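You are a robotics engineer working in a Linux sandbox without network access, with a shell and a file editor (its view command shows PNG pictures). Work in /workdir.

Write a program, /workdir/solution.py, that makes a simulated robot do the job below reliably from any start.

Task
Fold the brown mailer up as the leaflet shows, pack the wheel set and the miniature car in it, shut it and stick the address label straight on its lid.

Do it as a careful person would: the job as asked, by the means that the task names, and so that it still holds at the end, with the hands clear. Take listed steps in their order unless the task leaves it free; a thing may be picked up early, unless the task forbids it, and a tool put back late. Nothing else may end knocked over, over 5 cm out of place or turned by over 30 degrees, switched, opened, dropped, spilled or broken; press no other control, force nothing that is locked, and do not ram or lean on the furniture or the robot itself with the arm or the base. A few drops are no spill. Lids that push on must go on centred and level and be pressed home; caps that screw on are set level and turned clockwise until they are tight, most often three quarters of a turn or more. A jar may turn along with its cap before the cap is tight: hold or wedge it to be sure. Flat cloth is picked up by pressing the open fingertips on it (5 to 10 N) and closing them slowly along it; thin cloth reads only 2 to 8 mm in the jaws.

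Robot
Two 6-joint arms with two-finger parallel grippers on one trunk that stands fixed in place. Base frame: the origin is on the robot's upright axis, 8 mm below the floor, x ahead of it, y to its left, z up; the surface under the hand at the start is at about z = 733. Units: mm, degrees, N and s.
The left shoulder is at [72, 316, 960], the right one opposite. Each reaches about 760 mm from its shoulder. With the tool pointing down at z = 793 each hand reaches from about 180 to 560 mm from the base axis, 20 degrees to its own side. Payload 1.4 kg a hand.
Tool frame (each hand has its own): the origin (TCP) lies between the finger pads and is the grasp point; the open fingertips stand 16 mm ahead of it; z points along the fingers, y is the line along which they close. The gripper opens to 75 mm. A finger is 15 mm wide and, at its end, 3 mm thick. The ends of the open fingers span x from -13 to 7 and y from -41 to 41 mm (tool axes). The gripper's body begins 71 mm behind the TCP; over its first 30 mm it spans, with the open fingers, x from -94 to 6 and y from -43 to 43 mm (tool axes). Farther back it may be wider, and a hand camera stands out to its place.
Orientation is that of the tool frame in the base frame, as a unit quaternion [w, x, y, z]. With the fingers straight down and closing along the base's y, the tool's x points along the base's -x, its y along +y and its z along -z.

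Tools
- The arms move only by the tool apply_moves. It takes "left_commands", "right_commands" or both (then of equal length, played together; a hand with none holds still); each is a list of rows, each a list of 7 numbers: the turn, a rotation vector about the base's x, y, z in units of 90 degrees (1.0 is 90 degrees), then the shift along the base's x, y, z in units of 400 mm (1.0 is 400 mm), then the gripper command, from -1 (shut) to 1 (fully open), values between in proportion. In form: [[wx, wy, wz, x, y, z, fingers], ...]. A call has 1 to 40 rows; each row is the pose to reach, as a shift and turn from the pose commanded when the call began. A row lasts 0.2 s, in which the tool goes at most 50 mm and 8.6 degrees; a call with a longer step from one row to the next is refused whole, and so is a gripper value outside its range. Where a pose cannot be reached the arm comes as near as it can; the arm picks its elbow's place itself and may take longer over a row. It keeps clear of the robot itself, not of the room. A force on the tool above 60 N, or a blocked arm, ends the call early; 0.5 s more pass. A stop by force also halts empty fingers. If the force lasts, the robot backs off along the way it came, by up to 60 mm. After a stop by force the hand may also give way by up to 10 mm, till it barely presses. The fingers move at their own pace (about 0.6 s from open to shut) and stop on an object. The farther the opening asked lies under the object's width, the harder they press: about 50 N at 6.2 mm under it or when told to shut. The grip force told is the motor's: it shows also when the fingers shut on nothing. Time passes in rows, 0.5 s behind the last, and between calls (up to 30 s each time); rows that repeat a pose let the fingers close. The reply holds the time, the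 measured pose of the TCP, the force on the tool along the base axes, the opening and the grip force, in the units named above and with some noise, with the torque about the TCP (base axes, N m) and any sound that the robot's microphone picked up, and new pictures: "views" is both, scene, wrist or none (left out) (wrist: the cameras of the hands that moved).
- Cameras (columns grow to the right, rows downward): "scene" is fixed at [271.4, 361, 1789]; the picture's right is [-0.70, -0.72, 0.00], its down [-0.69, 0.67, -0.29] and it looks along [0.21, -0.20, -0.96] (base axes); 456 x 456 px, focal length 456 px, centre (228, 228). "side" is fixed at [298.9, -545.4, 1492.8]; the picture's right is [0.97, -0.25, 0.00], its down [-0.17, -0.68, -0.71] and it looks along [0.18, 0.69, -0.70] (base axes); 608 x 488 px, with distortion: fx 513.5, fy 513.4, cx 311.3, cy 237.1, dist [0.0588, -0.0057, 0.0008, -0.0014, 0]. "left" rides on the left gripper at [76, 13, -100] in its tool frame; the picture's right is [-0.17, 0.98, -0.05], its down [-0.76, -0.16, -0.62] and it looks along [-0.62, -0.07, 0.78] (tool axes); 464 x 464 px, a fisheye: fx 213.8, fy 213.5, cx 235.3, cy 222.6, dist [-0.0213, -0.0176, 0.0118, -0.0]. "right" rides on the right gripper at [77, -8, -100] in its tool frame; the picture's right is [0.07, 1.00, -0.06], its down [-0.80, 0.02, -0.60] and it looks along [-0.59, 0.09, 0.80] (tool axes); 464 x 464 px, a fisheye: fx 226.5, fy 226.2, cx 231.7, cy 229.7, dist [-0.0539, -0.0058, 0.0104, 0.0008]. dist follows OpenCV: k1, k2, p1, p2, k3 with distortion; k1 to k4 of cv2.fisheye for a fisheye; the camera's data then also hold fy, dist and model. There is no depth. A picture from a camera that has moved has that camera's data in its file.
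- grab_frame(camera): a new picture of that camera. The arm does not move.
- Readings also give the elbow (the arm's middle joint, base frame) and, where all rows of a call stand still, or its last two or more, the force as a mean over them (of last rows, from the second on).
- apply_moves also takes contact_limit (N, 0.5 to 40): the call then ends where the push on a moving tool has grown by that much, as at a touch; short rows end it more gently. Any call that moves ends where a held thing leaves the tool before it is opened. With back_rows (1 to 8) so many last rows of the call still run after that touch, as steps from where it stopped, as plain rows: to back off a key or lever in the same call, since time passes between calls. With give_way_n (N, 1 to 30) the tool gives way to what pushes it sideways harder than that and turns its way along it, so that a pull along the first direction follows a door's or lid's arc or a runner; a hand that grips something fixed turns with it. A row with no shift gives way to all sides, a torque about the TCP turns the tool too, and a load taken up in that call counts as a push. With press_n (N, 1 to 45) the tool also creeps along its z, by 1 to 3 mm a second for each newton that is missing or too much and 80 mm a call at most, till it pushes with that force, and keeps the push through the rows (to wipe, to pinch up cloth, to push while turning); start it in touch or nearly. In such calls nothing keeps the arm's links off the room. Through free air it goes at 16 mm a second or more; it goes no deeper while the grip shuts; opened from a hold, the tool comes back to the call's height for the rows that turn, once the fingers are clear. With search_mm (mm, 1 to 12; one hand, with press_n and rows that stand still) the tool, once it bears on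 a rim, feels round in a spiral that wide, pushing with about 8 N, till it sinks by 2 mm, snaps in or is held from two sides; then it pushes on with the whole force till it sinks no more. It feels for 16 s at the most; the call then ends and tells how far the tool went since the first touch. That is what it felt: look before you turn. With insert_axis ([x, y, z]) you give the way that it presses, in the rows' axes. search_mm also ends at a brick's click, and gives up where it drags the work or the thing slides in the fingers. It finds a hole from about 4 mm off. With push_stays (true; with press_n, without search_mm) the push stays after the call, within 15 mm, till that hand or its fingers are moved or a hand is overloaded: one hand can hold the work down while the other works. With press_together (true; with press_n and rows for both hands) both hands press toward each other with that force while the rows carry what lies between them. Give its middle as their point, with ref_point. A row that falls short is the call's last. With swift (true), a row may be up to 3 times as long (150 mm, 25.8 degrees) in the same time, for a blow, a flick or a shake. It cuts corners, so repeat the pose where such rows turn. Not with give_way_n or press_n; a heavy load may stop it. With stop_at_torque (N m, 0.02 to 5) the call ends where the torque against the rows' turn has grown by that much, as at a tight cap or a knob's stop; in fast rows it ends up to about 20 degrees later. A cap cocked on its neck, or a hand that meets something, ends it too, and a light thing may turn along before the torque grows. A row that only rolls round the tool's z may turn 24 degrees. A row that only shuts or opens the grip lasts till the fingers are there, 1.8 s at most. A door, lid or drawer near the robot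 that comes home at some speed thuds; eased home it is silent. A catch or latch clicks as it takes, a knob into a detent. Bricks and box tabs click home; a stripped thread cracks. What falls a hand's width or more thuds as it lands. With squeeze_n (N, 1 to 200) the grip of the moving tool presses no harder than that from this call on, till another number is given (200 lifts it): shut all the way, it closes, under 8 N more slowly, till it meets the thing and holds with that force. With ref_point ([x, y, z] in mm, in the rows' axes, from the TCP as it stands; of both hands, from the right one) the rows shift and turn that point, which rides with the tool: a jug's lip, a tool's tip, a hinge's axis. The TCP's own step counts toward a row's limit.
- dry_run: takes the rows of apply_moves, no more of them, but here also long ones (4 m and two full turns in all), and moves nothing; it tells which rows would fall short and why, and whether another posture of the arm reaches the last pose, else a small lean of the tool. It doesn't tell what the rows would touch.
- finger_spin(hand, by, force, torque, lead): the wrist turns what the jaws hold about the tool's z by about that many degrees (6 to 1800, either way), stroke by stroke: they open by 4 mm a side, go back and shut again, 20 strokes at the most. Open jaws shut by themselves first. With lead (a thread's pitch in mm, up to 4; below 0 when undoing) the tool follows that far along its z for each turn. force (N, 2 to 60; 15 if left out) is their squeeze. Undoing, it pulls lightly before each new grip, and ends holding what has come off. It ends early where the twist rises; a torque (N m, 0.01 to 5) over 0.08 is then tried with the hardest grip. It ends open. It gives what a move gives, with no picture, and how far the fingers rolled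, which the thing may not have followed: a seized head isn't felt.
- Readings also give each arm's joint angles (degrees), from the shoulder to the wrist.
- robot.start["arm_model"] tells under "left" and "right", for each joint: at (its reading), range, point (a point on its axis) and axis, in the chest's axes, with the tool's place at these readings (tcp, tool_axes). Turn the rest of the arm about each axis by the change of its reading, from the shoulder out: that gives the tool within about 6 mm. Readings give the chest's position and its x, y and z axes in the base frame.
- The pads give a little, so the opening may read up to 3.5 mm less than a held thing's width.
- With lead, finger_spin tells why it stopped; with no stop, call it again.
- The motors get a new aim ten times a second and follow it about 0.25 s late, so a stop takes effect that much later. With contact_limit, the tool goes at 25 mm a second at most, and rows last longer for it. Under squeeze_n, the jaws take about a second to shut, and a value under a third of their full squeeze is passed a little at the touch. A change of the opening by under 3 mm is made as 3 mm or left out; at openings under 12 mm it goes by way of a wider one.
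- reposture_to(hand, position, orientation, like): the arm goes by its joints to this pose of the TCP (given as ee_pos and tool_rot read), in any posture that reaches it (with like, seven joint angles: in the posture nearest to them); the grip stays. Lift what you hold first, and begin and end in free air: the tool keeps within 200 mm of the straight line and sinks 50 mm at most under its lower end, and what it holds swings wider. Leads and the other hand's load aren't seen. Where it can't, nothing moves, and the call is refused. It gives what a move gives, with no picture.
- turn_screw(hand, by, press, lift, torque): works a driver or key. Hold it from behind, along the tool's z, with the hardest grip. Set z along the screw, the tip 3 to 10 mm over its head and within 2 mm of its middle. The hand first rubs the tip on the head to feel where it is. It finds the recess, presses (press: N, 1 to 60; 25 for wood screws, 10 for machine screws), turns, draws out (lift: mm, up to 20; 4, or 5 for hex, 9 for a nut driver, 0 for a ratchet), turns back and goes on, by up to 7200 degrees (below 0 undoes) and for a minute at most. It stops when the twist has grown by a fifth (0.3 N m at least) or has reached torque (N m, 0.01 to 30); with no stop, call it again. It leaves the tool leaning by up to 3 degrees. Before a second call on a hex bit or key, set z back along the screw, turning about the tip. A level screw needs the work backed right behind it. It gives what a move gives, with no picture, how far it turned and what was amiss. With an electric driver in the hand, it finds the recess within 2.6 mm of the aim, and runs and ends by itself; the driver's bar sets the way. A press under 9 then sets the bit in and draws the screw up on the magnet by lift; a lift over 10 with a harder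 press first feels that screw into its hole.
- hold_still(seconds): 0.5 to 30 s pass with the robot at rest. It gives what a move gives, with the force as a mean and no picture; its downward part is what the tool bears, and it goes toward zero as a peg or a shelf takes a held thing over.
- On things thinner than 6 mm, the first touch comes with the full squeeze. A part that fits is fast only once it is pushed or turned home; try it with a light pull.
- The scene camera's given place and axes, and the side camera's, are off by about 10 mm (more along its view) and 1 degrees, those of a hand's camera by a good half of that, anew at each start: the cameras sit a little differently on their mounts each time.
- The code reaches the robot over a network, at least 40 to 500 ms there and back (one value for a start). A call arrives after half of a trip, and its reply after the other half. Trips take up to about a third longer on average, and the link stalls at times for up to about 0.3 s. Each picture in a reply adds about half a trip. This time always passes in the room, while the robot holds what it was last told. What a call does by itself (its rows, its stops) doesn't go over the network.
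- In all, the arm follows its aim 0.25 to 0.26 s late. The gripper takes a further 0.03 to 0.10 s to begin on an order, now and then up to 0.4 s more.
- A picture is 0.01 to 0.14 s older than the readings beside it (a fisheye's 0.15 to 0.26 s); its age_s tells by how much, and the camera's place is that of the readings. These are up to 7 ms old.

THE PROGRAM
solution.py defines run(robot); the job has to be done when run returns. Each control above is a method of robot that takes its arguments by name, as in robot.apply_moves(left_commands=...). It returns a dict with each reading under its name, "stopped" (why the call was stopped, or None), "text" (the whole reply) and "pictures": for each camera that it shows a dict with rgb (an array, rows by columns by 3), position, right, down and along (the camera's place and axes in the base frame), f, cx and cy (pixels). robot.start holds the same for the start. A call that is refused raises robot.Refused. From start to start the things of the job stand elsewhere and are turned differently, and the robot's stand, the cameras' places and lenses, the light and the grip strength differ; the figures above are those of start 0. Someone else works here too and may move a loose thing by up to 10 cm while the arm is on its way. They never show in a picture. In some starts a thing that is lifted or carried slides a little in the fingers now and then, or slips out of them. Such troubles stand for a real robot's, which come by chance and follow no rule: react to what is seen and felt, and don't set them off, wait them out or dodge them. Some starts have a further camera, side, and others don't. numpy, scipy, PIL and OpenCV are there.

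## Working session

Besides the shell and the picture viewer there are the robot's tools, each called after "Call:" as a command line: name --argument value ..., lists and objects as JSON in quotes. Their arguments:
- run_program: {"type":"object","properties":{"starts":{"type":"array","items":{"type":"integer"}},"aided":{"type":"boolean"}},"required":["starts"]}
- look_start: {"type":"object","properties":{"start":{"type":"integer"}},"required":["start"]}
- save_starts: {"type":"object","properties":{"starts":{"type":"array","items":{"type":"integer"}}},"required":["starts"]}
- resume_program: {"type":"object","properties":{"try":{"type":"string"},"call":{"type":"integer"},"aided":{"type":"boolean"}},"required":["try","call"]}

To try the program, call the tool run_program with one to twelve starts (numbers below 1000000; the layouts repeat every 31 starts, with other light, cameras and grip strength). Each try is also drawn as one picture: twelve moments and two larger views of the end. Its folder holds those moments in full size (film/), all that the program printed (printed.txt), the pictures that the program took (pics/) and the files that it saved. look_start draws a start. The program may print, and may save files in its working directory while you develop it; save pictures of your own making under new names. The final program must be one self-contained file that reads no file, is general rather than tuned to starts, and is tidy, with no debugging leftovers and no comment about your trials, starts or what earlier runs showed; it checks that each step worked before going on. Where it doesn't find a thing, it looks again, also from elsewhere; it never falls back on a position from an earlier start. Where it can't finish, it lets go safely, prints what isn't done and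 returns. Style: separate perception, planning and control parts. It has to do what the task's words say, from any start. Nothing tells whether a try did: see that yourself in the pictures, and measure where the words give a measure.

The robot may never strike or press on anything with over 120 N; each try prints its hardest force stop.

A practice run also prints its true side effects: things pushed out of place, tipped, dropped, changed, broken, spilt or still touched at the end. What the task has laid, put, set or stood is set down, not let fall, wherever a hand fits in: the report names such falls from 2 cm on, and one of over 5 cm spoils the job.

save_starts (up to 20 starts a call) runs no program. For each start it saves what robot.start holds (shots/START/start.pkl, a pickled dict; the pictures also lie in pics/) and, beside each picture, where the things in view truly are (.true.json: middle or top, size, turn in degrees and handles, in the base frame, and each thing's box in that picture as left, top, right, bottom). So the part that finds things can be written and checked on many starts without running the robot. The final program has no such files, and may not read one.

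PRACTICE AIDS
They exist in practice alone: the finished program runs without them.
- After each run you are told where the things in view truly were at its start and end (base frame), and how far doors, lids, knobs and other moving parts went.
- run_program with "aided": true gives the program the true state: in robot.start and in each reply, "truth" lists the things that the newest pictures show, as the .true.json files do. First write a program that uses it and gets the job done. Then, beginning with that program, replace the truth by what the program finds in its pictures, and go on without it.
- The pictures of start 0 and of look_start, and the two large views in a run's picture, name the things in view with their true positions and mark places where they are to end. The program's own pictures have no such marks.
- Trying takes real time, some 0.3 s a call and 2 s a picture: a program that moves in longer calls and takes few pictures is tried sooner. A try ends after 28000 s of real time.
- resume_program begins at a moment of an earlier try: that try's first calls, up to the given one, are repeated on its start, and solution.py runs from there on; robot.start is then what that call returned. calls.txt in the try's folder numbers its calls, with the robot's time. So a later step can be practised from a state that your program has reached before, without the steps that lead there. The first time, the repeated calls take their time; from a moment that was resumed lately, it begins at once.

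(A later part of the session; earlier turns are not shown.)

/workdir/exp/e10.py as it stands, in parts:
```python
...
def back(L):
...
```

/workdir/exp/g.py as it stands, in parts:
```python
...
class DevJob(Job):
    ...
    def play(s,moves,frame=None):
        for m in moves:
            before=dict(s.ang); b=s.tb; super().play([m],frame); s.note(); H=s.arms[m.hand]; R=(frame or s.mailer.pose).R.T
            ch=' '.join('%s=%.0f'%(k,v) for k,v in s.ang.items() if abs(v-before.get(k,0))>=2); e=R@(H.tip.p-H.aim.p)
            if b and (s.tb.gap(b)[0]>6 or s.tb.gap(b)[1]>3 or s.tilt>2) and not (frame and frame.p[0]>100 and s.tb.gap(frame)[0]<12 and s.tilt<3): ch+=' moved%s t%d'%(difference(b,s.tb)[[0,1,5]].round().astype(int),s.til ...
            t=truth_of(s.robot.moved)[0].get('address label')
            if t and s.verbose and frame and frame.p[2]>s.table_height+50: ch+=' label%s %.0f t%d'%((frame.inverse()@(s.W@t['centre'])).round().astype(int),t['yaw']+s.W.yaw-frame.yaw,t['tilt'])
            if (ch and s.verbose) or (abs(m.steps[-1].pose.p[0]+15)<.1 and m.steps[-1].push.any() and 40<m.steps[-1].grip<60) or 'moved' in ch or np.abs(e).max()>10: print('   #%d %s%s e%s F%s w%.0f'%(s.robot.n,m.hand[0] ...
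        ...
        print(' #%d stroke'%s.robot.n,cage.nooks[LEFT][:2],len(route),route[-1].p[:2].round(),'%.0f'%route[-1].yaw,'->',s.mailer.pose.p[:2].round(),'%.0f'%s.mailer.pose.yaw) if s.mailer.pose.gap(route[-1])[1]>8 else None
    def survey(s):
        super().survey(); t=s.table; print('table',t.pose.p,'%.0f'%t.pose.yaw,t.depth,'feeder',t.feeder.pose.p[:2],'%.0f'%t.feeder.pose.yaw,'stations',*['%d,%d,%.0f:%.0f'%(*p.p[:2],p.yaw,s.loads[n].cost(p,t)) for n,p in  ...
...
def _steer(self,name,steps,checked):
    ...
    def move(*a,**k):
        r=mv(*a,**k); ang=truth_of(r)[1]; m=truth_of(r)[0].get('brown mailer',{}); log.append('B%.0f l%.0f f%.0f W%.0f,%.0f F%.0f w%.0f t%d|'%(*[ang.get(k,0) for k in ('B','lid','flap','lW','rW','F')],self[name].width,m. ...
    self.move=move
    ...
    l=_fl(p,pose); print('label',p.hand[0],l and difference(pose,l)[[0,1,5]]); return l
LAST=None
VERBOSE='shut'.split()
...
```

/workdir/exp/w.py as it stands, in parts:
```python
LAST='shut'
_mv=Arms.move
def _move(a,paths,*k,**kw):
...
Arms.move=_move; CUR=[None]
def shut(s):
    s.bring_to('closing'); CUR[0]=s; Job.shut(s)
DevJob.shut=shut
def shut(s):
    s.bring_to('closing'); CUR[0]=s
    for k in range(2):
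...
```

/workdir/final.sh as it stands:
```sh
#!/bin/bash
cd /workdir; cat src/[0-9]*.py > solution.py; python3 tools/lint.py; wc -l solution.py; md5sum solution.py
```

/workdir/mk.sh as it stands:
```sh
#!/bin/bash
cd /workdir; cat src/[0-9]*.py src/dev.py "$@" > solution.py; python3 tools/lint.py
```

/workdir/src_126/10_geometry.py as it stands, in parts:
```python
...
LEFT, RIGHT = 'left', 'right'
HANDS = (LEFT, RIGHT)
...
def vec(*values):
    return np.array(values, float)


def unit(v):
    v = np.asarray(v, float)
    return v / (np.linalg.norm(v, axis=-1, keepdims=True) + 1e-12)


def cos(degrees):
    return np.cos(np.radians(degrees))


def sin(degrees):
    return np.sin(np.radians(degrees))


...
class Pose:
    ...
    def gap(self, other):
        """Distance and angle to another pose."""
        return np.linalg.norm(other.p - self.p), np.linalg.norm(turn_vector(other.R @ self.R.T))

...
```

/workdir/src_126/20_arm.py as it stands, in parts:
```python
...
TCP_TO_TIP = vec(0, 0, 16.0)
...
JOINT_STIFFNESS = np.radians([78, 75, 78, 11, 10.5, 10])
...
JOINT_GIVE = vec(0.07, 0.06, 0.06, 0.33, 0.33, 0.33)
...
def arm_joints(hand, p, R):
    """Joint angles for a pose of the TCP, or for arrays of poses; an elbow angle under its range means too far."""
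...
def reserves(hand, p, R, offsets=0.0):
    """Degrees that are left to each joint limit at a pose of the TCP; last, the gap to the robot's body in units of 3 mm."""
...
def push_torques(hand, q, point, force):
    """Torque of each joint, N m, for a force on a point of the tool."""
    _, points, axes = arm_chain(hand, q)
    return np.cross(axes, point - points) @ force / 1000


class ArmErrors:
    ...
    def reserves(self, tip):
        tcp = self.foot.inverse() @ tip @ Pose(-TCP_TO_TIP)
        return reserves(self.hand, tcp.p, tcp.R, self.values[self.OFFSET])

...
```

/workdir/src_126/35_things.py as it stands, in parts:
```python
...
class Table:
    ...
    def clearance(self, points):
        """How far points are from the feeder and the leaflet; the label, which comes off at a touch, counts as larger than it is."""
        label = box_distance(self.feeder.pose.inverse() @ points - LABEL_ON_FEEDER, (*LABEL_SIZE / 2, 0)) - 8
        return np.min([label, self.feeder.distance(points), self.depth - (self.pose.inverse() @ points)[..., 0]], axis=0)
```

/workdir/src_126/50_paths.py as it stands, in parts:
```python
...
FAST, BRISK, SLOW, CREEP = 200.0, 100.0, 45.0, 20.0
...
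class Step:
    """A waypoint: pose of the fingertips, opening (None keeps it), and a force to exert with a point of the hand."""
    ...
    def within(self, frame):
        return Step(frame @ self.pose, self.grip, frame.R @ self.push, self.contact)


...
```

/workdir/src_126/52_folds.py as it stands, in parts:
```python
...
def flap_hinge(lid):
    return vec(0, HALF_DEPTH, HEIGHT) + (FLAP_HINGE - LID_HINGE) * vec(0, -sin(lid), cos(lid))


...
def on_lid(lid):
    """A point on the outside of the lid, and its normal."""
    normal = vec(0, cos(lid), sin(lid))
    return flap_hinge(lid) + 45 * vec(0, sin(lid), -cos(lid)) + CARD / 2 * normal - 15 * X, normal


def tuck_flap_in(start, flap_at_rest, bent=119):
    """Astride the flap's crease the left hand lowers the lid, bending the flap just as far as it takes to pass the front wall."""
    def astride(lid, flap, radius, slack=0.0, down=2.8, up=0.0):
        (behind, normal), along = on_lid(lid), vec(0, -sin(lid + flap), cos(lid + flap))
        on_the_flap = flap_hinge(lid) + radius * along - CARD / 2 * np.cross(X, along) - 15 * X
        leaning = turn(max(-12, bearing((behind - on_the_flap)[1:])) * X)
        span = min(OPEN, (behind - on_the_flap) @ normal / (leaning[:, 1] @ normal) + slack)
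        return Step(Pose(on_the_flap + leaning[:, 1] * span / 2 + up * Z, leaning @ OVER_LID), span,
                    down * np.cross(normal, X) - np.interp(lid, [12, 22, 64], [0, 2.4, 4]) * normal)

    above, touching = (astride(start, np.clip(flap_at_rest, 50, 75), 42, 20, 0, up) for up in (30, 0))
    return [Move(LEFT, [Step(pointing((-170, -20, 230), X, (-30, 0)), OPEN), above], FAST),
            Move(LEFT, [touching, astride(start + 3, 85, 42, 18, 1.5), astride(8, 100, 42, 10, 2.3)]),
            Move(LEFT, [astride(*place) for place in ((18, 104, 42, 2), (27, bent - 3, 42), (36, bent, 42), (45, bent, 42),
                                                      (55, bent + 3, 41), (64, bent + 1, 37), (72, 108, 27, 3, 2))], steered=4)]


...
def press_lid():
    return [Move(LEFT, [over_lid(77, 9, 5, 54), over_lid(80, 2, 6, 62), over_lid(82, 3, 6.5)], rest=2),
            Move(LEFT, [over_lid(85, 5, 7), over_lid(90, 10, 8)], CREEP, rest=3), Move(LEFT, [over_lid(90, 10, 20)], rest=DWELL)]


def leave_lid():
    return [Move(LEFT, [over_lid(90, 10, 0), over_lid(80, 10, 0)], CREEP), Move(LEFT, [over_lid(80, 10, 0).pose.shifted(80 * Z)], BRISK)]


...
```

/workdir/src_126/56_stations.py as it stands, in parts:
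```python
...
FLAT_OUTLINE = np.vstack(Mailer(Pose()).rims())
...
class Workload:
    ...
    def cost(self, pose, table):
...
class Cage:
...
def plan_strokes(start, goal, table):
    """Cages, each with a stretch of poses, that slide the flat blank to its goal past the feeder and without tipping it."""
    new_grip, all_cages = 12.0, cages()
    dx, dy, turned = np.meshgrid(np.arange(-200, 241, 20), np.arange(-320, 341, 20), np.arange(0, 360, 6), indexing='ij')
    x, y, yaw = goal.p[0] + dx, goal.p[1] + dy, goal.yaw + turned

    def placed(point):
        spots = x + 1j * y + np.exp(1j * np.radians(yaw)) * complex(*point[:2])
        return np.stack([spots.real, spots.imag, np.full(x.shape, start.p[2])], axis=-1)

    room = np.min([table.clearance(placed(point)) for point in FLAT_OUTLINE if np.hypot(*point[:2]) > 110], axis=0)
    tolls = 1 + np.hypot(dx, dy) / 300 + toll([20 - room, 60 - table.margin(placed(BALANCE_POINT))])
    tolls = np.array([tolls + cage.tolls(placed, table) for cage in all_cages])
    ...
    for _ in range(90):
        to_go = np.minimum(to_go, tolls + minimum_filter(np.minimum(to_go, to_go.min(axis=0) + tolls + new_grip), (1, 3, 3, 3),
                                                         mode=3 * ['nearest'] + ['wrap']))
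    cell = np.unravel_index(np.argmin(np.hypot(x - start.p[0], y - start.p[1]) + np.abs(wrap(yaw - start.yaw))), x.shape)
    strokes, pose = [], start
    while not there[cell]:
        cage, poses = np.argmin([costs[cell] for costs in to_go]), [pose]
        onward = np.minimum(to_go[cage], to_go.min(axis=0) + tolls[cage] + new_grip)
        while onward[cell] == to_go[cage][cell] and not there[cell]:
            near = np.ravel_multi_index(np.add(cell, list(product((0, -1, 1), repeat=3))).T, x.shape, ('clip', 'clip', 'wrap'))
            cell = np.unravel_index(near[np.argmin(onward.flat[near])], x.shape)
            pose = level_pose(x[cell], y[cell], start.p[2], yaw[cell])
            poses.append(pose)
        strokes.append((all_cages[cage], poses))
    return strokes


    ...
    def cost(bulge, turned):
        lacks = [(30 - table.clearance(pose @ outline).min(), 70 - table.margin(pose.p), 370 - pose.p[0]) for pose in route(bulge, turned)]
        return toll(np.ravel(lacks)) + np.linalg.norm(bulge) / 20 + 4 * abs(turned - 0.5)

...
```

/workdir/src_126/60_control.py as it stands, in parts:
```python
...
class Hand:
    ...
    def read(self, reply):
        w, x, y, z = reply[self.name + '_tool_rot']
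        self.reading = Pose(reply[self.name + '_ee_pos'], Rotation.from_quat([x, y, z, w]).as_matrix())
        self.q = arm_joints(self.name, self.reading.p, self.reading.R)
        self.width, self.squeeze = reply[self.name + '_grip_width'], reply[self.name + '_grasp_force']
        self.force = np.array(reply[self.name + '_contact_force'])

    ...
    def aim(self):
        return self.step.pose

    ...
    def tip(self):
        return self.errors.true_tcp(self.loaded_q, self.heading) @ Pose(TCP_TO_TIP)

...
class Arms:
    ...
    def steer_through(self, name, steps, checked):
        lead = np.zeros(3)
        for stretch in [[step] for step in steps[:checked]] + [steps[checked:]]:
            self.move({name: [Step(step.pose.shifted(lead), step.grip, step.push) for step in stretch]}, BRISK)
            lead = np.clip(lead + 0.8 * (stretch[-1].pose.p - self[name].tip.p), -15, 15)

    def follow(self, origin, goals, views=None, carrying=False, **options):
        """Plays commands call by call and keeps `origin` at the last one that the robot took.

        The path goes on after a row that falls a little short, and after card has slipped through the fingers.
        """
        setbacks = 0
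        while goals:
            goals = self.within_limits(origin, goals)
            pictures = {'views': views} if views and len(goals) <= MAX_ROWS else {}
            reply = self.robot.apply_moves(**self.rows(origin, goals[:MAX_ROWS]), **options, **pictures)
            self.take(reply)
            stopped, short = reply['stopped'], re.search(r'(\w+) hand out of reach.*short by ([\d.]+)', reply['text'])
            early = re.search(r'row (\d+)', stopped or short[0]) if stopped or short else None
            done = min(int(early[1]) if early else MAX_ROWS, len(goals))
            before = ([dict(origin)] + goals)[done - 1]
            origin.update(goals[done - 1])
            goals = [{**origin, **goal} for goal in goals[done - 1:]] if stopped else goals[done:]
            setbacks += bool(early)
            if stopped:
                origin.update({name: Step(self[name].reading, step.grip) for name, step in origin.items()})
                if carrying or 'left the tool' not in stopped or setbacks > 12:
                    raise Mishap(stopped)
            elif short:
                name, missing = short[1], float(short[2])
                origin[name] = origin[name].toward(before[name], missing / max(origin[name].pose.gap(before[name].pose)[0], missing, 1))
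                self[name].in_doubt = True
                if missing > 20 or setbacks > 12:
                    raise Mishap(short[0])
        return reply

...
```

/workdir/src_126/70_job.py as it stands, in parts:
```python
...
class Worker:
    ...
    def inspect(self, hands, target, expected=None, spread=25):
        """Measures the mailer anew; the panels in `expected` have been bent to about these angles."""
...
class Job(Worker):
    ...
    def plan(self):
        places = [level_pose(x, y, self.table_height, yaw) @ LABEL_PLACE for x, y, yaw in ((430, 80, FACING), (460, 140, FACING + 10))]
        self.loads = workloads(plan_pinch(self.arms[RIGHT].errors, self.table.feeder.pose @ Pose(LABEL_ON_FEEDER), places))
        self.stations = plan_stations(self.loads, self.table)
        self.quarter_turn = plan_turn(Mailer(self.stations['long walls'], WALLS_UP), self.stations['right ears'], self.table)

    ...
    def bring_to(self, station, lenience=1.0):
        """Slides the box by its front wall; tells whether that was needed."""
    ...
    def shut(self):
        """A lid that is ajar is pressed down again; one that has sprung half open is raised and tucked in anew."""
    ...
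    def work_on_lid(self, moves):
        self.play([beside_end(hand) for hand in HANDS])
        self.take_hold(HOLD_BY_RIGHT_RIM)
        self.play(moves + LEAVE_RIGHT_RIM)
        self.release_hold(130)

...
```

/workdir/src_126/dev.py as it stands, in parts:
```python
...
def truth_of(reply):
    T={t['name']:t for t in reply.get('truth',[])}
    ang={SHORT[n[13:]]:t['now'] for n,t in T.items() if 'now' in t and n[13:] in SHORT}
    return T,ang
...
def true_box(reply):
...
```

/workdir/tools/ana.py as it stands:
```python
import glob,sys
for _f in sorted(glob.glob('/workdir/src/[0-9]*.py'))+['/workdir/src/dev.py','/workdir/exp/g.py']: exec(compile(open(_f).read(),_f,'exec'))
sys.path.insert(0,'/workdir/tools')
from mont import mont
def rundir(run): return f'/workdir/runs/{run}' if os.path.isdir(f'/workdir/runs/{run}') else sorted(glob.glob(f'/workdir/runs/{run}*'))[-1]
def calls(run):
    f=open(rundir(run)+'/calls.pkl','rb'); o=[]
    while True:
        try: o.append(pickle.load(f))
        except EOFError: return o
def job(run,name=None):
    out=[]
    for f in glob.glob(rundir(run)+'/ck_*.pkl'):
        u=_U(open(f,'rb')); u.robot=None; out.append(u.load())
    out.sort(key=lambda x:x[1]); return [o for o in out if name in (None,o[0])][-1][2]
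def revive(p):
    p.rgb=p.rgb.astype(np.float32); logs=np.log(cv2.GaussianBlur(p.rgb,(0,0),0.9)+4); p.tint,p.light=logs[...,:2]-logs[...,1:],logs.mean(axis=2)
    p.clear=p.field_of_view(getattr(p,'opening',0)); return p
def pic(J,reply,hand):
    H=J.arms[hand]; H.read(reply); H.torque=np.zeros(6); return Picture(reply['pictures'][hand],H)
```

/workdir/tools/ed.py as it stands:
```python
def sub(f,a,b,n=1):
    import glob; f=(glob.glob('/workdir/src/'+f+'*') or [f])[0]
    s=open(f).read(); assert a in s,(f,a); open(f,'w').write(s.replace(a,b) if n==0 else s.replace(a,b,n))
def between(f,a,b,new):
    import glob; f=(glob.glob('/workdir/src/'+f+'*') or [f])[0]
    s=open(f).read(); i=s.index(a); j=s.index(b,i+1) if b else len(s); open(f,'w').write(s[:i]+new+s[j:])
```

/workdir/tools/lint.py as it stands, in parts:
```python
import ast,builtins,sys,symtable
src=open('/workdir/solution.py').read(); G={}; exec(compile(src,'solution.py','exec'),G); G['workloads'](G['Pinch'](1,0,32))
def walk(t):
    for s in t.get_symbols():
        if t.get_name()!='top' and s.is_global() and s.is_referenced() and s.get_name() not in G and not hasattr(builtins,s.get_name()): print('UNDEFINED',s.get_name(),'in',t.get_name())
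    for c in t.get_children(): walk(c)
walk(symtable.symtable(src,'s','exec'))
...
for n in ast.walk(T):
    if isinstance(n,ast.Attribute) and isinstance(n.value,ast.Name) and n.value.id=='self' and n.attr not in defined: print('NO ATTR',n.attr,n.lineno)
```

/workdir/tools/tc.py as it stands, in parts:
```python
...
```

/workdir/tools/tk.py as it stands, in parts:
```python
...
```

```bash
cd /workdir && ls -la runs/12[0-8]*/calls.pkl 2>/dev/null | awk '{print $5,$9}' | head -40; sed -n 1,40p src/52_folds.py; cat src/46_site.py
```

```text
11040222 runs/123_start210/calls.pkl
19190045 runs/124_start211/calls.pkl
2012777 runs/125_start216/calls.pkl
80340732 runs/128_start220/calls.pkl
65114742 runs/128_start301/calls.pkl
108272535 runs/128_start304/calls.pkl
100772373 runs/128_start305/calls.pkl


# =====================================================================================================
# Planning: the folds, as moves in the mailer's frame
#
# The long walls are folded with the lid toward the left arm, all the rest with the lid away from the robot.
# A crease keeps about two thirds of a bend that is held for some seconds, so each panel is taken far past its place.
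# =====================================================================================================

CROSSWISE, FACING = 0.0, -90.0
NEAR_END, NEAR_SIDE = (-1, 0), (0, -1)
DWELL = 25
OVER_LID = pointing(Z, X, (-10, 0)).R


def spring(stiffness, angle, radius):
    """Force with which a panel pushes back, that far from its crease."""
    return stiffness * np.radians(np.clip(angle, 0, 0.42 * max(angle, 0) + 7)) / radius


def beside_long_wall(hand):
    return Move(hand, [Step(pointing((-30, 250 * SIDE[hand], 170), NEAR_END, (-10, 20 * SIDE[hand])), 0)], FAST)


def beside_end(hand, distance=230):
    return Move(hand, [Step(pointing((distance * END[hand], -40, 150), NEAR_SIDE, (15 * END[hand], -15)), 0)], FAST)


def hold_down(hand, spot, camera, lean, force, grip=0, height=40, level=0.0):
    tip = pointing((*spot, level), camera, lean)
    tip.p[2] += CARD / 2 + np.abs(tip.R[2, :2]) @ (7, grip / 2 + 2.4)
    return [Move(hand, [Step(tip.shifted(height * Z), grip)], FAST), Move(hand, [tip.shifted(8 * Z)], BRISK),
            Move(hand, [tip, Step(tip, grip, -force * Z)], rest=1)]


def prise(hand, panel, attempt=0):
    """One finger holds the card down just inside a crease; the other takes the panel by its edge and rolls it up.

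    The roll is brisk, since the edge creeps off the fingertip; the squeeze that suits depends on the friction.
    """


# =====================================================================================================
# Perception: the table, the label feeder and the goods
# =====================================================================================================

def top_view(pictures, palettes, grid):
    """Tint and light against the table's at the points of a level grid, as most pictures show them; nan where none does."""
    layers = []
    for picture in pictures:
        palette, pixels = palettes[picture.hand], picture.project(grid)
        layer = sample(np.dstack([picture.tint - palette.table, picture.light - palette.table_light(picture)]), pixels)
        layers.append(np.ma.masked_array(layer, np.repeat(sample(picture.clear, pixels)[..., None] < 0.99, 3, axis=2)))
    return np.ma.median(np.ma.stack(layers), axis=0).filled(np.nan)


def edge_strengths(view):
    """For each row of a top view, how clearly the colour changes across it all along."""
    change = np.linalg.norm(view[4:] + view[3:-1] - view[1:-3] - view[:-4], axis=2) / 2
    strengths = np.nansum(ramp(change, 0.03, 0.18), axis=1) / np.maximum(np.isfinite(change).sum(axis=1), 0.7 * view.shape[1])
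    return np.pad(strengths, 2)


def first_edge(strengths, step):
    """Distance to the first clear edge, or to the end if none shows."""
    strengths = np.r_[strengths, 0.25]
    first = np.argmax(strengths >= 0.7 * strengths.max())
    return step * (first + np.argmax(cv2.blur(strengths[:, None], (1, 3))[first:first + 3]))


def find_table(pictures, palettes, blank, feeder):
    """The near edge, the left edge and the foot of the leaflet are the first long lines round the blank."""
    step, middle, found = 4.0, 170, []
    grid = level_grid(level_pose(*blank.pose.p, 0), middle * step, middle * step, step)
    view = top_view(pictures, palettes, grid)
    view[(cKDTree(np.vstack(blank.rims())).query(grid, distance_upper_bound=20)[0] < 20) | (grid[..., 0] < BODY[0][1][0] + 28)] = np.nan
    for yaw in np.arange(-30, 30.1, 1.0):
        turned = cv2.warpAffine(view, cv2.getRotationMatrix2D((middle, middle), -yaw, 1), view.shape[:2], flags=cv2.INTER_NEAREST)
        edges = [edge_strengths(strip) for strip in (turned[middle:middle - 90:-1, middle - 110:middle + 100],
                                                     turned[middle:middle + 130, middle - 45:middle + 45],
                                                     turned[middle - 20:middle + 60, middle:].swapaxes(0, 1))]
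        found.append((sum(cv2.blur(edge[:, None], (1, 3)).max() for edge in edges), yaw, [first_edge(edge, step) for edge in edges]))
    _, yaw, (near, far, left) = max(found)
    return Table(level_pose(*blank.pose.p, yaw) @ Pose((-near, left, 0)), near + far, feeder)


def rectangle(frame, size, half, step):
    """A template that is one inside a rectangle."""
    local = frame.inverse() @ level_grid(Pose(), half, half, step)
    return np.prod(ramp(np.abs(local[..., :2]) - np.array(size[:2]) / 2, step / 2, -step / 2), axis=2)


def search_feeder(pictures, palettes, near, radius):
    """The feeder, a dark square with the light label over its front edge, and how well that shape fits (1 at best)."""
    step = 4.0
    grid = level_grid(level_pose(near[0], near[1], near[2] + FEEDER_SIZE[2], 0), radius, radius, step)
    view = top_view(pictures, palettes, grid)
    brown = ramp(view[..., :2].sum(axis=2), 0.1, 0.3) * ramp(view[..., 2], -0.1, -0.3)
    dark = np.nan_to_num((2 * ramp(view[..., 2], -0.3, -0.8) - 1) * (1 - brown))

    def template_at(yaw):
        frame = level_pose(0, 0, 0, yaw)
        label = rectangle(frame @ Pose(LABEL_ON_FEEDER), LABEL_SIZE, 112, step)
        return (1 - label) * (2 * rectangle(frame, FEEDER_SIZE, 112, step) - rectangle(frame, FEEDER_SIZE + 20, 112, step)) - 2 * label

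    score, cell, yaw = best_match(dark, template_at, range(-165, -14, 3))
    return Block(level_pose(*grid[cell][:2], near[2], yaw), FEEDER_SIZE), score / np.abs(template_at(yaw)).sum()


def fit_label(picture, guess):
    """The label's pose near a guess and in the same plane; None if too little of its outline shows.

    At first each point of the outline counts alike, so that the stark edge of a finger or of the bar code doesn't outweigh the rest.
    """
    corners = np.array([(x, y, 0) for x, y in ((-1, -1), (1, -1), (1, 1), (-1, 1))]) * (*LABEL_SIZE / 2, 0)
    _, outline, tangents = trace(corners)
    paper = cv2.morphologyEx(cv2.GaussianBlur(picture.rgb[..., 2], (0, 0), 0.7), cv2.MORPH_CLOSE, np.ones((5, 5)))

    def across(trial, gap):
        return picture.at(paper, trial @ (outline + gap * np.cross(tangents, Z) * vec(-1, 1)[:, None, None]))

    def share_shown(trial):
        inside, outside = across(trial, 2.5) + 1
        return np.mean(ramp(outside / inside, 0.9, 0.75))

    trials = product(range(-15, 16, 3), range(-27, 22, 3), range(-9, 10, 3))
    pose = max((guess @ level_pose(x, y, 0, yaw) for x, y, yaw in trials), key=share_shown)
    changes = [vec(x, y, 0, 0, 0, yaw) for x, y, yaw in product((-1, 0, 1), repeat=3)]
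    for step in (1.5, 1.5, 0.75, 0.75, 0.35, 0.35):
        pose = max((nudged(pose, step * change) for change in changes), key=lambda trial: np.sum((1, -1) @ across(trial, 1 + step)))
    return pose if share_shown(pose) > 0.55 else None


def find_good(name, picture, palette, table, near, radius):
    """The blue wheel set or the red car, if this picture shows it whole within a radius of a point; else None."""
    step = 1.5
    grid = level_grid(level_pose(near[0], near[1], near[2] + 0.7 * GOODS_HEIGHT, 0), radius, radius, step)
    seen = (picture.at(picture.clear, grid) > 0.99) & (table.margin(grid) > -25) & (table.feeder.distance(grid) > 30)
    tint = picture.at(picture.tint - palette.table, grid)
    bare = seen & (np.abs(tint).max(axis=2) < 0.14)
    colour = seen * good_colour(name, tint - (np.median(tint[bare], axis=0) if bare.any() else 0), palette)
    inner = cv2.erode(seen.astype(np.uint8), np.ones((5, 5)), borderValue=0)
    for level in (0.5, 0.8, 1.1, 1.4):
        found = [(np.percentile(colour[good.distance(grid) < 0], 75), good) for good in good_sized_patches(colour > level, inner, grid, near[2])]
        strength, good = max(found, key=lambda entry: entry[0], default=(0, None))
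        if strength > level + 0.3:
            return good
    return None


def good_sized_patches(mask, inner, grid, table_height):
    """Blocks for the patches of a top view that have about a good's size and lie wholly in its inner part; glints are bridged."""
    mask = cv2.morphologyEx(cv2.medianBlur(mask.astype(np.uint8), 3), cv2.MORPH_CLOSE, cv2.getStructuringElement(cv2.MORPH_ELLIPSE, (25, 25)))
    for outline in cv2.findContours(cv2.medianBlur(mask, 5), cv2.RETR_EXTERNAL, cv2.CHAIN_APPROX_NONE)[0]:
        columns, rows = outline[:, 0].T
        middle, (length, width), yaw = cv2.minAreaRect(grid[rows, columns, :2].astype(np.float32))
        if length < width:
            length, width, yaw = width, length, yaw + 90
        if 50 < length < 110 and 16 < width < 75 and inner[rows, columns].all():
            yield Block(level_pose(*middle, table_height, yaw), (length, width, GOODS_HEIGHT))


def find_inside(name, picture, palette, mailer):
    """Where along the box a good's colour shows over its floor, or None."""
    step = 2.0
    grid = level_grid(Pose(GOODS_HEIGHT * Z), HALF_LENGTH - 8, HALF_DEPTH, step)
    colour = good_colour(name, picture.at(picture.tint - palette.table, mailer.pose @ grid), palette)
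    shown = grid[colour * picture.at(picture.clear, mailer.pose @ grid) > 0.8]
    return shown[:, 0].mean() if len(shown) * step ** 2 > 300 else None


def good_colour(name, tint, palette):
    """How strongly tints, given against the table's, show a good's colour: one is typical, a half is its outline."""
    red, yellow = np.moveaxis(tint, 2, 0)
    if name == WHEEL_SET:
        return np.minimum(-red / 0.12, -(red + yellow) / 0.46)
    return (red - (palette.card - palette.table)[0]) / 0.5
```

```bash
cd /workdir && cat > tools/sk.py <<'E'
exec(open('/workdir/tools/ana.py').read())
run=sys.argv[1]; J=job(run,'survey'); C=calls(run); last=None
for n,(name,kw,r) in enumerate(C):
    if 'brown mailer' in truth_of(r)[0]:
        b=J.W@true_box(r)
        if last is None or b.gap(last)[0]>3 or b.gap(last)[1]>1.5: print(n,b.p[:2].round(),'%.0f'%b.yaw,end='; '); last=b
print()
for start in (J.mailer.pose,last):
    for cage,route in plan_strokes(start,J.stations['long walls'],J.table):
        print(cage.nooks[LEFT][:2],cage.nooks[RIGHT][:2],*['(%d,%d,%.0f:%.0f)'%(*p.p[:2],p.yaw,J.table.clearance(p@FLAT_OUTLINE).min()) for p in route])
    print()
E
python3 tools/sk.py 128_start301; BOTH=1 python3 tools/tc.py 128_start301 76 96
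```

```text
0 [391.  79.] -119; 61 [393.  55.] -91; 62 [412.  61.] -79; 
[-135.   -53.5] [102. 115.] (391,78,-119:63) (410,60,-110:31) (410,60,-104:20) (390,60,-98:31) (390,60,-92:25) (390,60,-86:22) (390,80,-80:17) (410,60,-74:6)
[-77. 210.] [135.  -53.5] (410,60,-74:6) (410,40,-68:11) (410,20,-62:16) (390,40,-56:29) (390,60,-50:27) (410,40,-44:20) (410,60,-38:23) (410,60,-32:35) (430,60,-26:30) (430,60,-20:44) (430,60,-14:52) (430,60,-8:46) (410,60,-2:61) (410,40,4:64) (430,60,10:39)

[-135.   -53.5] [135.   53.5] (412,60,-79:2) (410,60,-74:6)
[-77. 210.] [135.  -53.5] (410,60,-74:6) (410,40,-68:11) (410,20,-62:16) (390,40,-56:29) (390,60,-50:27) (410,40,-44:20) (410,60,-38:23) (410,60,-32:35) (430,60,-26:30) (430,60,-20:44) (430,60,-14:52) (430,60,-8:46) (410,60,-2:61) (410,40,4:64) (430,60,10:39)

76  L[-150  -72   -2] F[ -1   1 -10] w0 R[148  67  -1] F[ 1 -2 -5] w0 box [419, 64, 734] -78 t0
77  L[-150  -72   -2] F[ 1  2 -4] w0 R[142  65   0] F[ 0 -2 -1] w0
78  L[-146  -73   -2] F[ 1  0 -1] w0 R[142  65   0] F[-1  0 -2] w0
79  L[-142  -79   17] F[ 0 -1  0] w0 R[145  73  18] F[ 1 -3  0] w0
80  L[-145  -84  118] F[0 0 2] w0 R[152  78 120] F[-2  5  1] w0
81  L[-104   19  176] F[ 0 -1 -1] w0 R[ 88 -19 176] F[ 1 -1 -1] w0
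82  L[-107   18  176] F[ 0 -1  0] w0 R[ 84 -21 176] F[0 0 0] w0
83  L[-151  -71   31] F[ 1  0 -1] w0 R[149  68  31] F[-1  4  0] w0
84  L[-151  -72   -2] F[ 0  2 -8] w0 R[149  66  -1] F[ 1  0 -5] w0
85  L[-150  -71   -2] F[ 3  4 -3] w0 R[142  64   0] F[ 0 -2  0] w0
86  L[-147  -72   -2] F[ 1 -2 -1] w0 R[142  64   0] F[-2  1 -2] w0
87  L[-142  -79   18] F[-1  0  0] w0 R[146  72  18] F[ 2 -3  2] w0 65,
88  L[-145  -83  117] F[0 1 2] w0 R[154  77 118] F[0 0 1] w0
89  L[-104   19  176] F[-1 -2 -1] w0 R[ 89 -20 176] F[ 2 -2 -1] w0
90  L[-108   18  176] F[-1 -1 -1] w0 R[ 84 -20 177] F[ 0 -2  0] w0
91  L[-151  -71   32] F[1 0 0] w0 R[149  70  30] F[ 1 -2  0] w0
92  L[-151  -71   -2] F[ 0  0 -7] w0 R[149  68  -1] F[ 2 -1 -7] w0
93  L[-150  -70   -2] F[ 0  2 -3] w0 R[145  67   0] F[ 1 -3 -1] w0
94  L[-148  -72   -2] F[ 1 -1 -2] w0 R[144  67   0] F[ 1 -3 -2] w0
95  L[-142  -79   18] F[ 0 -2  0] w0 R[146  71  17] F[0 0 0] w0
96  L[-147  -83  118] F[0 0 1] w0 R[152  79 120] F[0 1 1] w0
```

```bash
cd /workdir && cat tools/ed.py; python3 - <<'E'
exec(open('/workdir/tools/ed.py').read())
sub('56_',"        while onward[cell] == to_go[cage][cell] and not there[cell]:","        while (len(poses) < 3 or onward[cell] == to_go[cage][cell]) and not there[cell]:")
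sub('56_','''    """Cages, each with a stretch of poses, that slide the flat blank to its goal past the feeder and without tipping it."""''','''    """Cages, each with a stretch of poses, that slide the flat blank to its goal past the feeder and without tipping it.

    A stretch has two steps or more, since the play in a cage may swallow a single one.
    """''')
E
python3 tools/sk.py 128_start301; python3 - <<'E'
exec(open('/workdir/tools/ana.py').read())
J=job('128_start304','crease_lid'); st=J.stations['closing']; print(st.p,st.yaw)
for s in tuck_flap_in(0,65)[2].steps:
    s=s.within(st); q=arm_joints(LEFT,s.pose@-TCP_TO_TIP,s.pose.R); Jt=np.array([push_torques(LEFT,q,s.pose.p,st.R[:,i]) for i in range(3)])
    print(q.round(),(1000*Jt@np.diag(np.radians(JOINT_GIVE+1/JOINT_STIFFNESS))@Jt.T).round(1).tolist(), reserves(LEFT,s.pose@-TCP_TO_TIP,s.pose.R).min().round())
E
grep -n "steered\|steer_through\|on_lid" src/[0-9]*.py
```

```text
def sub(f,a,b,n=1):
    import glob; f=(glob.glob('/workdir/src/'+f+'*') or [f])[0]
    s=open(f).read(); assert a in s,(f,a); open(f,'w').write(s.replace(a,b) if n==0 else s.replace(a,b,n))
def between(f,a,b,new):
    import glob; f=(glob.glob('/workdir/src/'+f+'*') or [f])[0]
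    s=open(f).read(); i=s.index(a); j=s.index(b,i+1) if b else len(s); open(f,'w').write(s[:i]+new+s[j:])
0 [391.  79.] -119; 61 [393.  55.] -91; 62 [412.  61.] -79; 
[-135.   -53.5] [102. 115.] (391,78,-119:63) (410,60,-110:31) (410,60,-104:20) (390,60,-98:31) (390,60,-92:25) (390,60,-86:22) (390,80,-80:17) (410,60,-74:6)
[-77. 210.] [135.  -53.5] (410,60,-74:6) (410,40,-68:11) (410,20,-62:16) (390,40,-56:29) (390,60,-50:27) (410,40,-44:20) (410,60,-38:23) (410,60,-32:35) (430,60,-26:30) (430,60,-20:44) (430,60,-14:52) (430,60,-8:46) (410,60,-2:61) (410,40,4:64) (430,60,10:39)

[-135.   -53.5] [135.   53.5] (412,60,-79:2) (410,60,-74:6) (410,60,-68:5)
[-77. 210.] [135.  -53.5] (410,60,-68:5) (390,80,-62:16) (390,60,-56:23) (390,60,-50:27) (410,40,-44:20) (410,60,-38:23) (410,60,-32:35) (430,60,-26:30) (430,60,-20:44) (430,60,-14:52) (430,60,-8:46) (410,60,-2:61) (410,40,4:64) (430,60,10:39)

[410.  100.  717.5] -90.0
[ 16.  38.  83.  68.  77. 106.] [[5.1, 0.4, 1.6], [0.4, 7.4, 0.6], [1.6, 0.6, 3.4]] 12.0
[ 16.  34.  92.  59.  78. 106.] [[5.1, 0.4, 1.7], [0.4, 7.8, 1.1], [1.7, 1.1, 3.3]] 12.0
[ 18.  25. 108.  41.  81. 108.] [[5.1, 0.4, 2.0], [0.4, 8.3, 2.3], [2.0, 2.3, 3.5]] 10.0
[ 20.  19. 121.  26.  84. 109.] [[5.2, 0.4, 2.3], [0.4, 8.3, 3.4], [2.3, 3.4, 3.8]] 9.0
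[ 22.  15. 134.   8.  89. 110.] [[5.3, 0.4, 2.6], [0.4, 8.0, 4.3], [2.6, 4.3, 4.6]] 8.0
[ 23.  15. 139.  -1.  90. 111.] [[5.3, 0.4, 2.7], [0.4, 7.8, 4.6], [2.7, 4.6, 4.8]] 7.0
[ 22.  17. 134.   9.  87. 111.] [[5.2, 0.6, 2.5], [0.6, 8.3, 4.1], [2.5, 4.1, 4.1]] 7.0
src/50_paths.py:29:    after each of the first `steered` steps the aim is corrected by how far they are off their path.
src/50_paths.py:32:    def __init__(self, hand, steps, speed=SLOW, rest=0, snap=False, firm=False, steered=0, **options):
src/50_paths.py:34:        self.firm, self.steered, self.options = firm, steered, dict(options, speed=speed, rest=rest, snap=snap)
src/52_folds.py:277:def on_lid(lid):
src/52_folds.py:286:        (behind, normal), along = on_lid(lid), vec(0, -sin(lid + flap), cos(lid + flap))
src/52_folds.py:297:                                                      (55, bent + 3, 41), (64, bent + 1, 37), (72, 108, 27, 3, 2))], steered=4)]
src/52_folds.py:301:    (point, normal), leaning = on_lid(lid), turn(lean * X)
src/60_control.py:110:    def steer_through(self, name, steps, checked):
src/70_job.py:25:            elif move.steered:
src/70_job.py:26:                self.arms.steer_through(move.hand, steps, move.steered)
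src/70_job.py:562:                    self.work_on_lid(raise_lid(self.mailer.lid_lean, self.mailer.angles['flap']))
src/70_job.py:566:                    self.work_on_lid(tuck_flap_in(self.mailer.lid_lean, self.mailer.angles['flap'], 119 + 2 * attempt) + press_lid())
src/70_job.py:574:    def work_on_lid(self, moves):
```

```bash
cd /workdir && python3 - <<'E'
exec(open('/workdir/tools/ed.py').read())
between('60_',"    def steer_through(","    def follow(",'''    def steer_through(self, name, steps, checked):
        """The push is corrected by how far the fingers miss each step; where they have run ahead, they are brought back."""
        def go(stretch):
            self.move({name: [Step(step.pose, step.grip, step.push + extra) for step in stretch]}, BRISK)

        extra = np.zeros(3)
        for step in steps[:checked]:
            onward = unit(step.pose.p - self[name].aim.p)
            for _ in range(3):
                go([step])
                miss = self[name].tip.p - step.pose.p
                extra = np.clip(extra - 0.09 * miss, -4, 4)
                if miss @ onward < 4:
                    break
        go(steps[checked:])

''')
sub('50_',"    after each of the first `steered` steps the aim is corrected by how far they are off their path.","    over the first `steered` steps it is corrected so that they keep to their path.")
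sub('52_',"flap_hinge(lid) + 45 * vec(0, sin(lid), -cos(lid))","flap_hinge(lid) + 38 * vec(0, sin(lid), -cos(lid))")
sub('52_',"""((18, 104, 42, 2), (27, bent - 3, 42), (36, bent, 42), (45, bent, 42),
                                                      (55, bent + 3, 41), (64, bent + 1, 37), (72, 108, 27, 3, 2))], steered=4)]""","""((18, 104, 42, 2), (27, bent - 3, 40), (36, bent, 39), (45, bent, 39),
                                                      (55, bent + 3, 38), (64, bent + 1, 35), (72, 108, 27, 3, 2))], steered=4)]""")
sub('/workdir/exp/g.py',"    def survey(s):","""    def shut(s):
        if WEAKEN:
            s.bring_to('closing'); s.work_on_lid(tuck_flap_in(s.mailer.lid_lean,s.mailer.angles['flap'],92)+press_lid()); s.play(leave_lid()); s.inspect(HANDS,(0,0,40),{'lid':90,'flap':90}); print('weakened')
        super().shut()
    def survey(s):""")
sub('/workdir/exp/g.py',"LAST=None","LAST='shut'\nWEAKEN=False")
sub('/workdir/exp/g.py',"log.append('B%.0f l%.0f f%.0f W%.0f,%.0f F%.0f w%.0f t%d|'%(*[ang.get(k,0) for k in ('B','lid','flap','lW','rW','F')],self[name].width,m.get('tilt',0)))","log.append('l%.0f f%.0f e%.0f,%.0f p%.1f|'%(*[ang.get(k,0) for k in ('lid','flap')],*(self[name].tip.p-self[name].aim.p)[::2],self[name].step.push[0]))")
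E
./mk.sh exp/g.py; python3 - <<'E'
exec(open('/workdir/tools/ana.py').read())
for run in ('128_start304','128_start305','128_start301','126_start200','126_start201'):
    J=job(run,'survey'); old=J.stations['closing']; c=J.loads['closing'].cost(old,J.table); J.plan(); st=J.stations['closing']; print(run,old.p[:2],old.yaw,'%.1f'%c,st.p[:2],st.yaw,'%.1f'%J.loads['closing'].cost(st,J.table),[int(reserves(LEFT,s.within(st).pose@-TCP_TO_TIP,s.within(st).pose.R).min()) for s in tuck_flap_in(0,65)[2].steps])
for m in tuck_flap_in(0,65)[2:]+press_lid():
    for s in m.steps: print(s.pose.p.round(), round(s.grip), s.push.round(1), s.pose.R[:,2].round(2).tolist())
E
```

```text
128_start304 [410. 100.] -90.0 2.2 [410. 100.] -90.0 2.2 [12, 10, 9, 8, 7, 7, 6]
128_start305 [420. 100.] -90.0 2.6 [420. 100.] -90.0 2.7 [12, 11, 9, 8, 8, 7, 7]
128_start301 [410. 120.] -90.0 4.0 [410. 120.] -90.0 4.0 [15, 13, 12, 11, 10, 10, 10]
126_start200 [440. 160.] -80.0 8.4 [440. 160.] -80.0 8.8 [11, 10, 8, 7, 6, 6, 6]
126_start201 [410. 100.] -90.0 3.2 [410. 100.] -90.0 3.3 [12, 10, 9, 8, 7, 7, 6]
[-15.  10. 137.] 51 [ 0.  -0.5 -3.1] [0.17, -0.2, -0.96]
[-15.   3. 125.] 44 [ 0.  -1.  -3.7] [0.17, -0.05, -0.98]
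[-15.  -5. 116.] 42 [ 0.  -0.7 -4. ] [0.17, 0.11, -0.98]
[-15. -12. 107.] 42 [ 0.  -0.3 -4.3] [0.17, 0.27, -0.95]
[-15. -17.  95.] 39 [ 0.   0.2 -4.6] [0.17, 0.43, -0.89]
[-15. -22.  85.] 39 [ 0.   0.8 -4.8] [0.17, 0.5, -0.85]
[-15. -26.  79.] 45 [ 0.   0.7 -4.4] [0.17, 0.39, -0.9]
[-15. -37.  77.] 54 [-0.  -1.1 -4.9] [0.17, 0.15, -0.97]
[-15. -42.  76.] 62 [-0.  -1.  -5.9] [0.17, 0.03, -0.98]
[-15. -49.  73.] 75 [-0.  -0.9 -6.4] [0.17, 0.05, -0.98]
[-15. -49.  69.] 75 [-0.  -0.6 -7. ] [0.17, 0.09, -0.98]
[-15. -49.  60.] 75 [-0. -0. -8.] [0.17, 0.17, -0.97]
[-15. -49.  60.] 75 [ -0.  -0. -20.] [0.17, 0.17, -0.97]
```

Call:
resume_program --try "128_start304" --call 426 --aided true

```text
start 304: the program ran to its end; ended at 1229 s after 34 calls; force stops 0; side effects: none; picture: runs/129_start304/film.png
truly, at the start (base frame, mm): brown mailer middle [425.0, -39.0, 719.0], turned -116.0 degrees; wheel set middle [595.0, 215.0, 727.0], turned -139.0 degrees; brown mailer inside top [428.0, -41.0, 721.0], turned -116.0 degrees; miniature car middle [470.0, 261.0, 728.0], turned -164.0 degrees; address label middle [330.0, -469.0, 793.0], turned -96.0 degrees; brown mailer left front ear middle [397.0, 95.0, 719.0], turned to -0.0 degrees (shut 90.0, open 0.0); brown mailer front wall middle [349.0, -2.0, 719.0], turned to 0.0 degrees (shut 90.0, open 0.0); brown mailer right front ear middle [302.0, -100.0, 719.0], turned to -0.0 degrees (shut 90.0, open 0.0); brown mailer right wall top middle [356.0, -178.0, 719.0], turned to 0.0 degrees (shut 90.0, open 0.0); brown mailer right outer wall middle [372.0, -147.0, 719.0], turned to -0.0 degrees (shut 90.0, open 0.0); brown mailer right inner wall middle [341.0, -209.0, 719.0], turned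 to 0.0 degrees (shut 90.0, open 0.0); brown mailer left outer wall middle [477.0, 68.0, 719.0], turned to -0.0 degrees (shut 90.0, open 0.0); brown mailer left wall top middle [493.0, 99.0, 719.0], turned to 0.0 degrees (shut 90.0, open 0.0); brown mailer left inner wall middle [508.0, 130.0, 719.0], turned to 0.0 degrees (shut 90.0, open 0.0); brown mailer right back ear middle [452.0, -174.0, 719.0], turned to 0.0 degrees (shut 90.0, open 0.0); brown mailer left back ear middle [547.0, 21.0, 719.0], turned to 0.0 degrees (shut 90.0, open 0.0)
truly, at the end (base frame, mm): brown mailer middle [404.0, 90.0, 719.0], turned -91.0 degrees; wheel set middle [402.0, 69.0, 730.0], turned 178.0 degrees; brown mailer inside top [408.0, 90.0, 721.0], turned -91.0 degrees; miniature car middle [397.0, 126.0, 731.0], turned 178.0 degrees; address label middle [330.0, -469.0, 793.0], turned -96.0 degrees; brown mailer left wall top middle [406.0, 175.0, 782.0], turned to 90.2 degrees (shut 90.0, open 0.0); brown mailer right wall top middle [402.0, 5.0, 782.0], turned to 89.8 degrees (shut 90.0, open 0.0); brown mailer left outer wall middle [406.0, 179.0, 751.0], turned to 89.6 degrees (shut 90.0, open 0.0); brown mailer left lid wing middle [407.0, 166.0, 757.0], turned to 93.2 degrees (shut 90.0, open 0.0); brown mailer right outer wall middle [402.0, 2.0, 751.0], turned to 89.6 degrees (shut 90.0, open 0.0); brown mailer left inner wall middle [405.0, 172.0, 751.0], turned to 89.2 degrees (shut 90.0, open 0.0); brown mailer right lid wing middle [403.0, 15.0, 757.0], turned to 94.6 degrees (shut 90.0, open 0.0); brown mailer left back ear middle [435.0, 175.0, 749.0], turned to 89.5 degrees (shut 90.0, open 0.0); brown mailer right inner wall middle [402.0, 9.0, 751.0], turned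 to 89.5 degrees (shut 90.0, open 0.0); brown mailer left front ear middle [375.0, 176.0, 750.0], turned to 89.5 degrees (shut 90.0, open 0.0); brown mailer right back ear middle [431.0, 5.0, 749.0], turned to 89.7 degrees (shut 90.0, open 0.0)
truly, parts that move: brown mailer left front ear turns from 90 (shut) to 0 (open) degrees: -0 at the start, -74.4 to 172 on the way, 89.5 at the end; brown mailer front wall turns from 90 (shut) to 0 (open) degrees: 0 at the start, 0 to 159.9 on the way, 89.3 at the end; brown mailer right front ear turns from 90 (shut) to 0 (open) degrees: -0 at the start, -74.4 to 172 on the way, 89.9 at the end; brown mailer right wall top turns from 90 (shut) to 0 (open) degrees: 0 at the start, 0 to 91.2 on the way, 89.8 at the end; brown mailer right outer wall turns from 90 (shut) to 0 (open) degrees: -0 at the start, -0.1 to 90.6 on the way, 89.6 at the end; brown mailer right inner wall turns from 90 (shut) to 0 (open) degrees: 0 at the start, -0.5 to 135.8 on the way, 89.5 at the end; brown mailer left outer wall turns from 90 (shut) to 0 (open) degrees: -0 at the start, -0.1 to 90.6 on the way, 89.6 at the end; brown mailer left wall top turns from 90 (shut) to 0 (open) degrees: 0 at the start, 0 to 98.1 on the way, 90.2 at the end
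```

```bash
cd /workdir && ./final.sh >/dev/null; cat $(ls -d runs/* | tail -1)/out.txt | sed 's/  */ /g' | cut -c1-260
```

```text
resumed crease_lid 128_start304 0.30
 #443 l[-15 26 150] e[-1 -1 -3] F[-1 0 -2] w55 lid=8 flap=103
 #450 tuck l14 f105 e1,1 p-0.5| l23 f112 e1,6 p-1.2| l40 f111 e-6,1 p-1.0| l56 f105 e-12,-7 p-0.0| l57 f104 e-12,-8 p1.0| l57 f104 e-12,-8 p2.1| l69 f112 e3,1 p4.1|
 #450 l[-15 -26 79] e[-2 3 1] F[ 1 4 -2] w44 lid=69 flap=112
 #451 l[-15 -49 73] e[-2 6 -5] F[-1 -2 -3] w75 lid=84 flap=95
 #452 l[-15 -49 60] e[-2 7 -3] F[ 0 -2 -6] w75 lid=91 flap=88
== checkpoint shut call 460 t=1228
```

```bash
cd /workdir && JOB=128_start304 OFF=426 python3 tools/tk.py 129_start304 443 452; python3 - <<'E'
exec(open('/workdir/tools/ana.py').read())
C=calls('129_start304')
for n in range(445,451):
    name,kw,r=C[n-426]; c=np.array(kw['left_commands']); print(n,len(c),(c[-1]*[90,90,90,400,400,400,1]).round(1),r['left_ee_pos'],r['left_joint angles'],{k:v for k,v in kw.items() if 'commands' not in k})
E
```

```text
443 t1191.9 tip [-15  23 147] w55 lid 8 flap 103 front r44 d1.6 back r28 d8.0 F [-0.7  0.2 -1.7] sq0 W 93.2 94.6
444 t1193.6 tip [-15  10 138] w51 lid 15 flap 105 front r48 d2.1 back r33 d-1.0 F [ 0.1 -2.5 -4.5] sq1 W 93.2 94.6
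445 t1194.7 tip [-15   2 130] w44 lid 24 flap 112 front r43 d2.4 back r33 d-1.2 F [ 0.3 -2.7 -7.6] sq3 W 93.2 94.6
446 t1195.9 tip [-15 -14 116] w40 lid 41 flap 111 front r35 d3.1 back r33 d-1.2 F [ 0.7  0.1 -6.2] sq3 W 93.2 94.6
447 t1197.0 tip [-16 -26  98] w40 lid 57 flap 105 front r29 d3.3 back r32 d-0.6 F [ 1.   0.1 -6.5] sq3 W 93.2 94.6
448 t1197.9 tip [-17 -25  98] w40 lid 58 flap 104 front r29 d1.8 back r33 d0.5 F [-0.5  1.9 -4.4] sq3 W 93.2 94.6
449 t1198.9 tip [-16 -25  98] w40 lid 58 flap 104 front r28 d1.5 back r34 d1.1 F [ 1.5  3.1 -2.9] sq2 W 93.2 94.6
450 t1201.0 tip [-17 -22  80] w44 lid 70 flap 112 front r29 d-0.5 back r43 d3.9 F [ 1.4  3.5 -1.7] sq1 W 93.2 94.6
451 t1203.4 tip [-16 -45  67] w75 lid 85 flap 95 front r10 d32.8 back r42 d-0.2 F [-0.8 -2.2 -2.9] sq0 W 93.2 94.6
452 t1205.7 tip [-16 -44  55] w75 lid 92 flap 88 front r13 d31.4 back r42 d-0.2 F [ 0.3 -1.7 -6. ] sq0 W 93.2 94.6

445 2 [  0.4  -7.2  -0.6 -19.1   2.6 -16.6   0.2] [407.5, 109.5, 863.7] [17.9, 30.0, 0.0, 96.2, 55.6, 78.6, 104.6] {}
446 2 [  0.2  -8.4  -0.5 -15.5   2.7 -14.6   0.1] [389.6, 110.5, 847.8] [19.9, 22.8, 0.0, 110.9, 41.1, 81.5, 106.2] {}
447 2 [ -0.2  -9.4  -0.2  -7.6   1.2 -12.8   0.1] [375.1, 111.2, 828.8] [22.0, 17.7, 0.0, 124.0, 25.7, 84.7, 107.1] {}
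448 1 [-0.9 -2.3  0.5 10.7 -3.   5.7  0.1] [376.0, 112.4, 828.2] [21.9, 17.5, 0.0, 124.7, 24.7, 84.9, 107.3] {}
449 1 [-1.  -2.3  0.4 10.7 -3.8  6.7  0.1] [376.6, 111.6, 828.6] [22.0, 17.4, 0.0, 124.7, 24.6, 85.0, 107.3] {}
450 4 [ -1.4 -10.7   1.2   0.8  -1.3 -18.9   0.2] [376.8, 112.2, 807.1] [23.9, 16.1, 0.0, 137.3, 3.1, 89.5, 109.2] {}
```

```bash
cd /workdir && python3 - <<'E'
exec(open('/workdir/tools/ed.py').read())
sub('52_','''def on_lid(lid):
    """A point on the outside of the lid, and its normal."""''','''def on_lid(lid, depth):
    """A point on the outside of the lid, that far from the flap's crease, and its normal."""''')
sub('52_',"flap_hinge(lid) + 38 * vec(0, sin(lid), -cos(lid))","flap_hinge(lid) + depth * vec(0, sin(lid), -cos(lid))")
sub('52_',"along = on_lid(lid), ","along = on_lid(lid, 34), ")
sub('52_',"leaning = on_lid(lid), ","leaning = on_lid(lid, 43), ")
sub('52_',"[0, 2.4, 4]","[0, 2.1, 3.2]")
sub('52_',"""(27, bent - 3, 40), (36, bent, 39), (45, bent, 39),
                                                      (55, bent + 3, 38), (64, bent + 1, 35),""","""(27, bent - 3, 39), (36, bent, 37), (45, bent, 37),
                                                      (55, bent + 3, 36), (64, bent + 1, 33),""")
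E
./mk.sh exp/g.py
```

```text
(no output)
```

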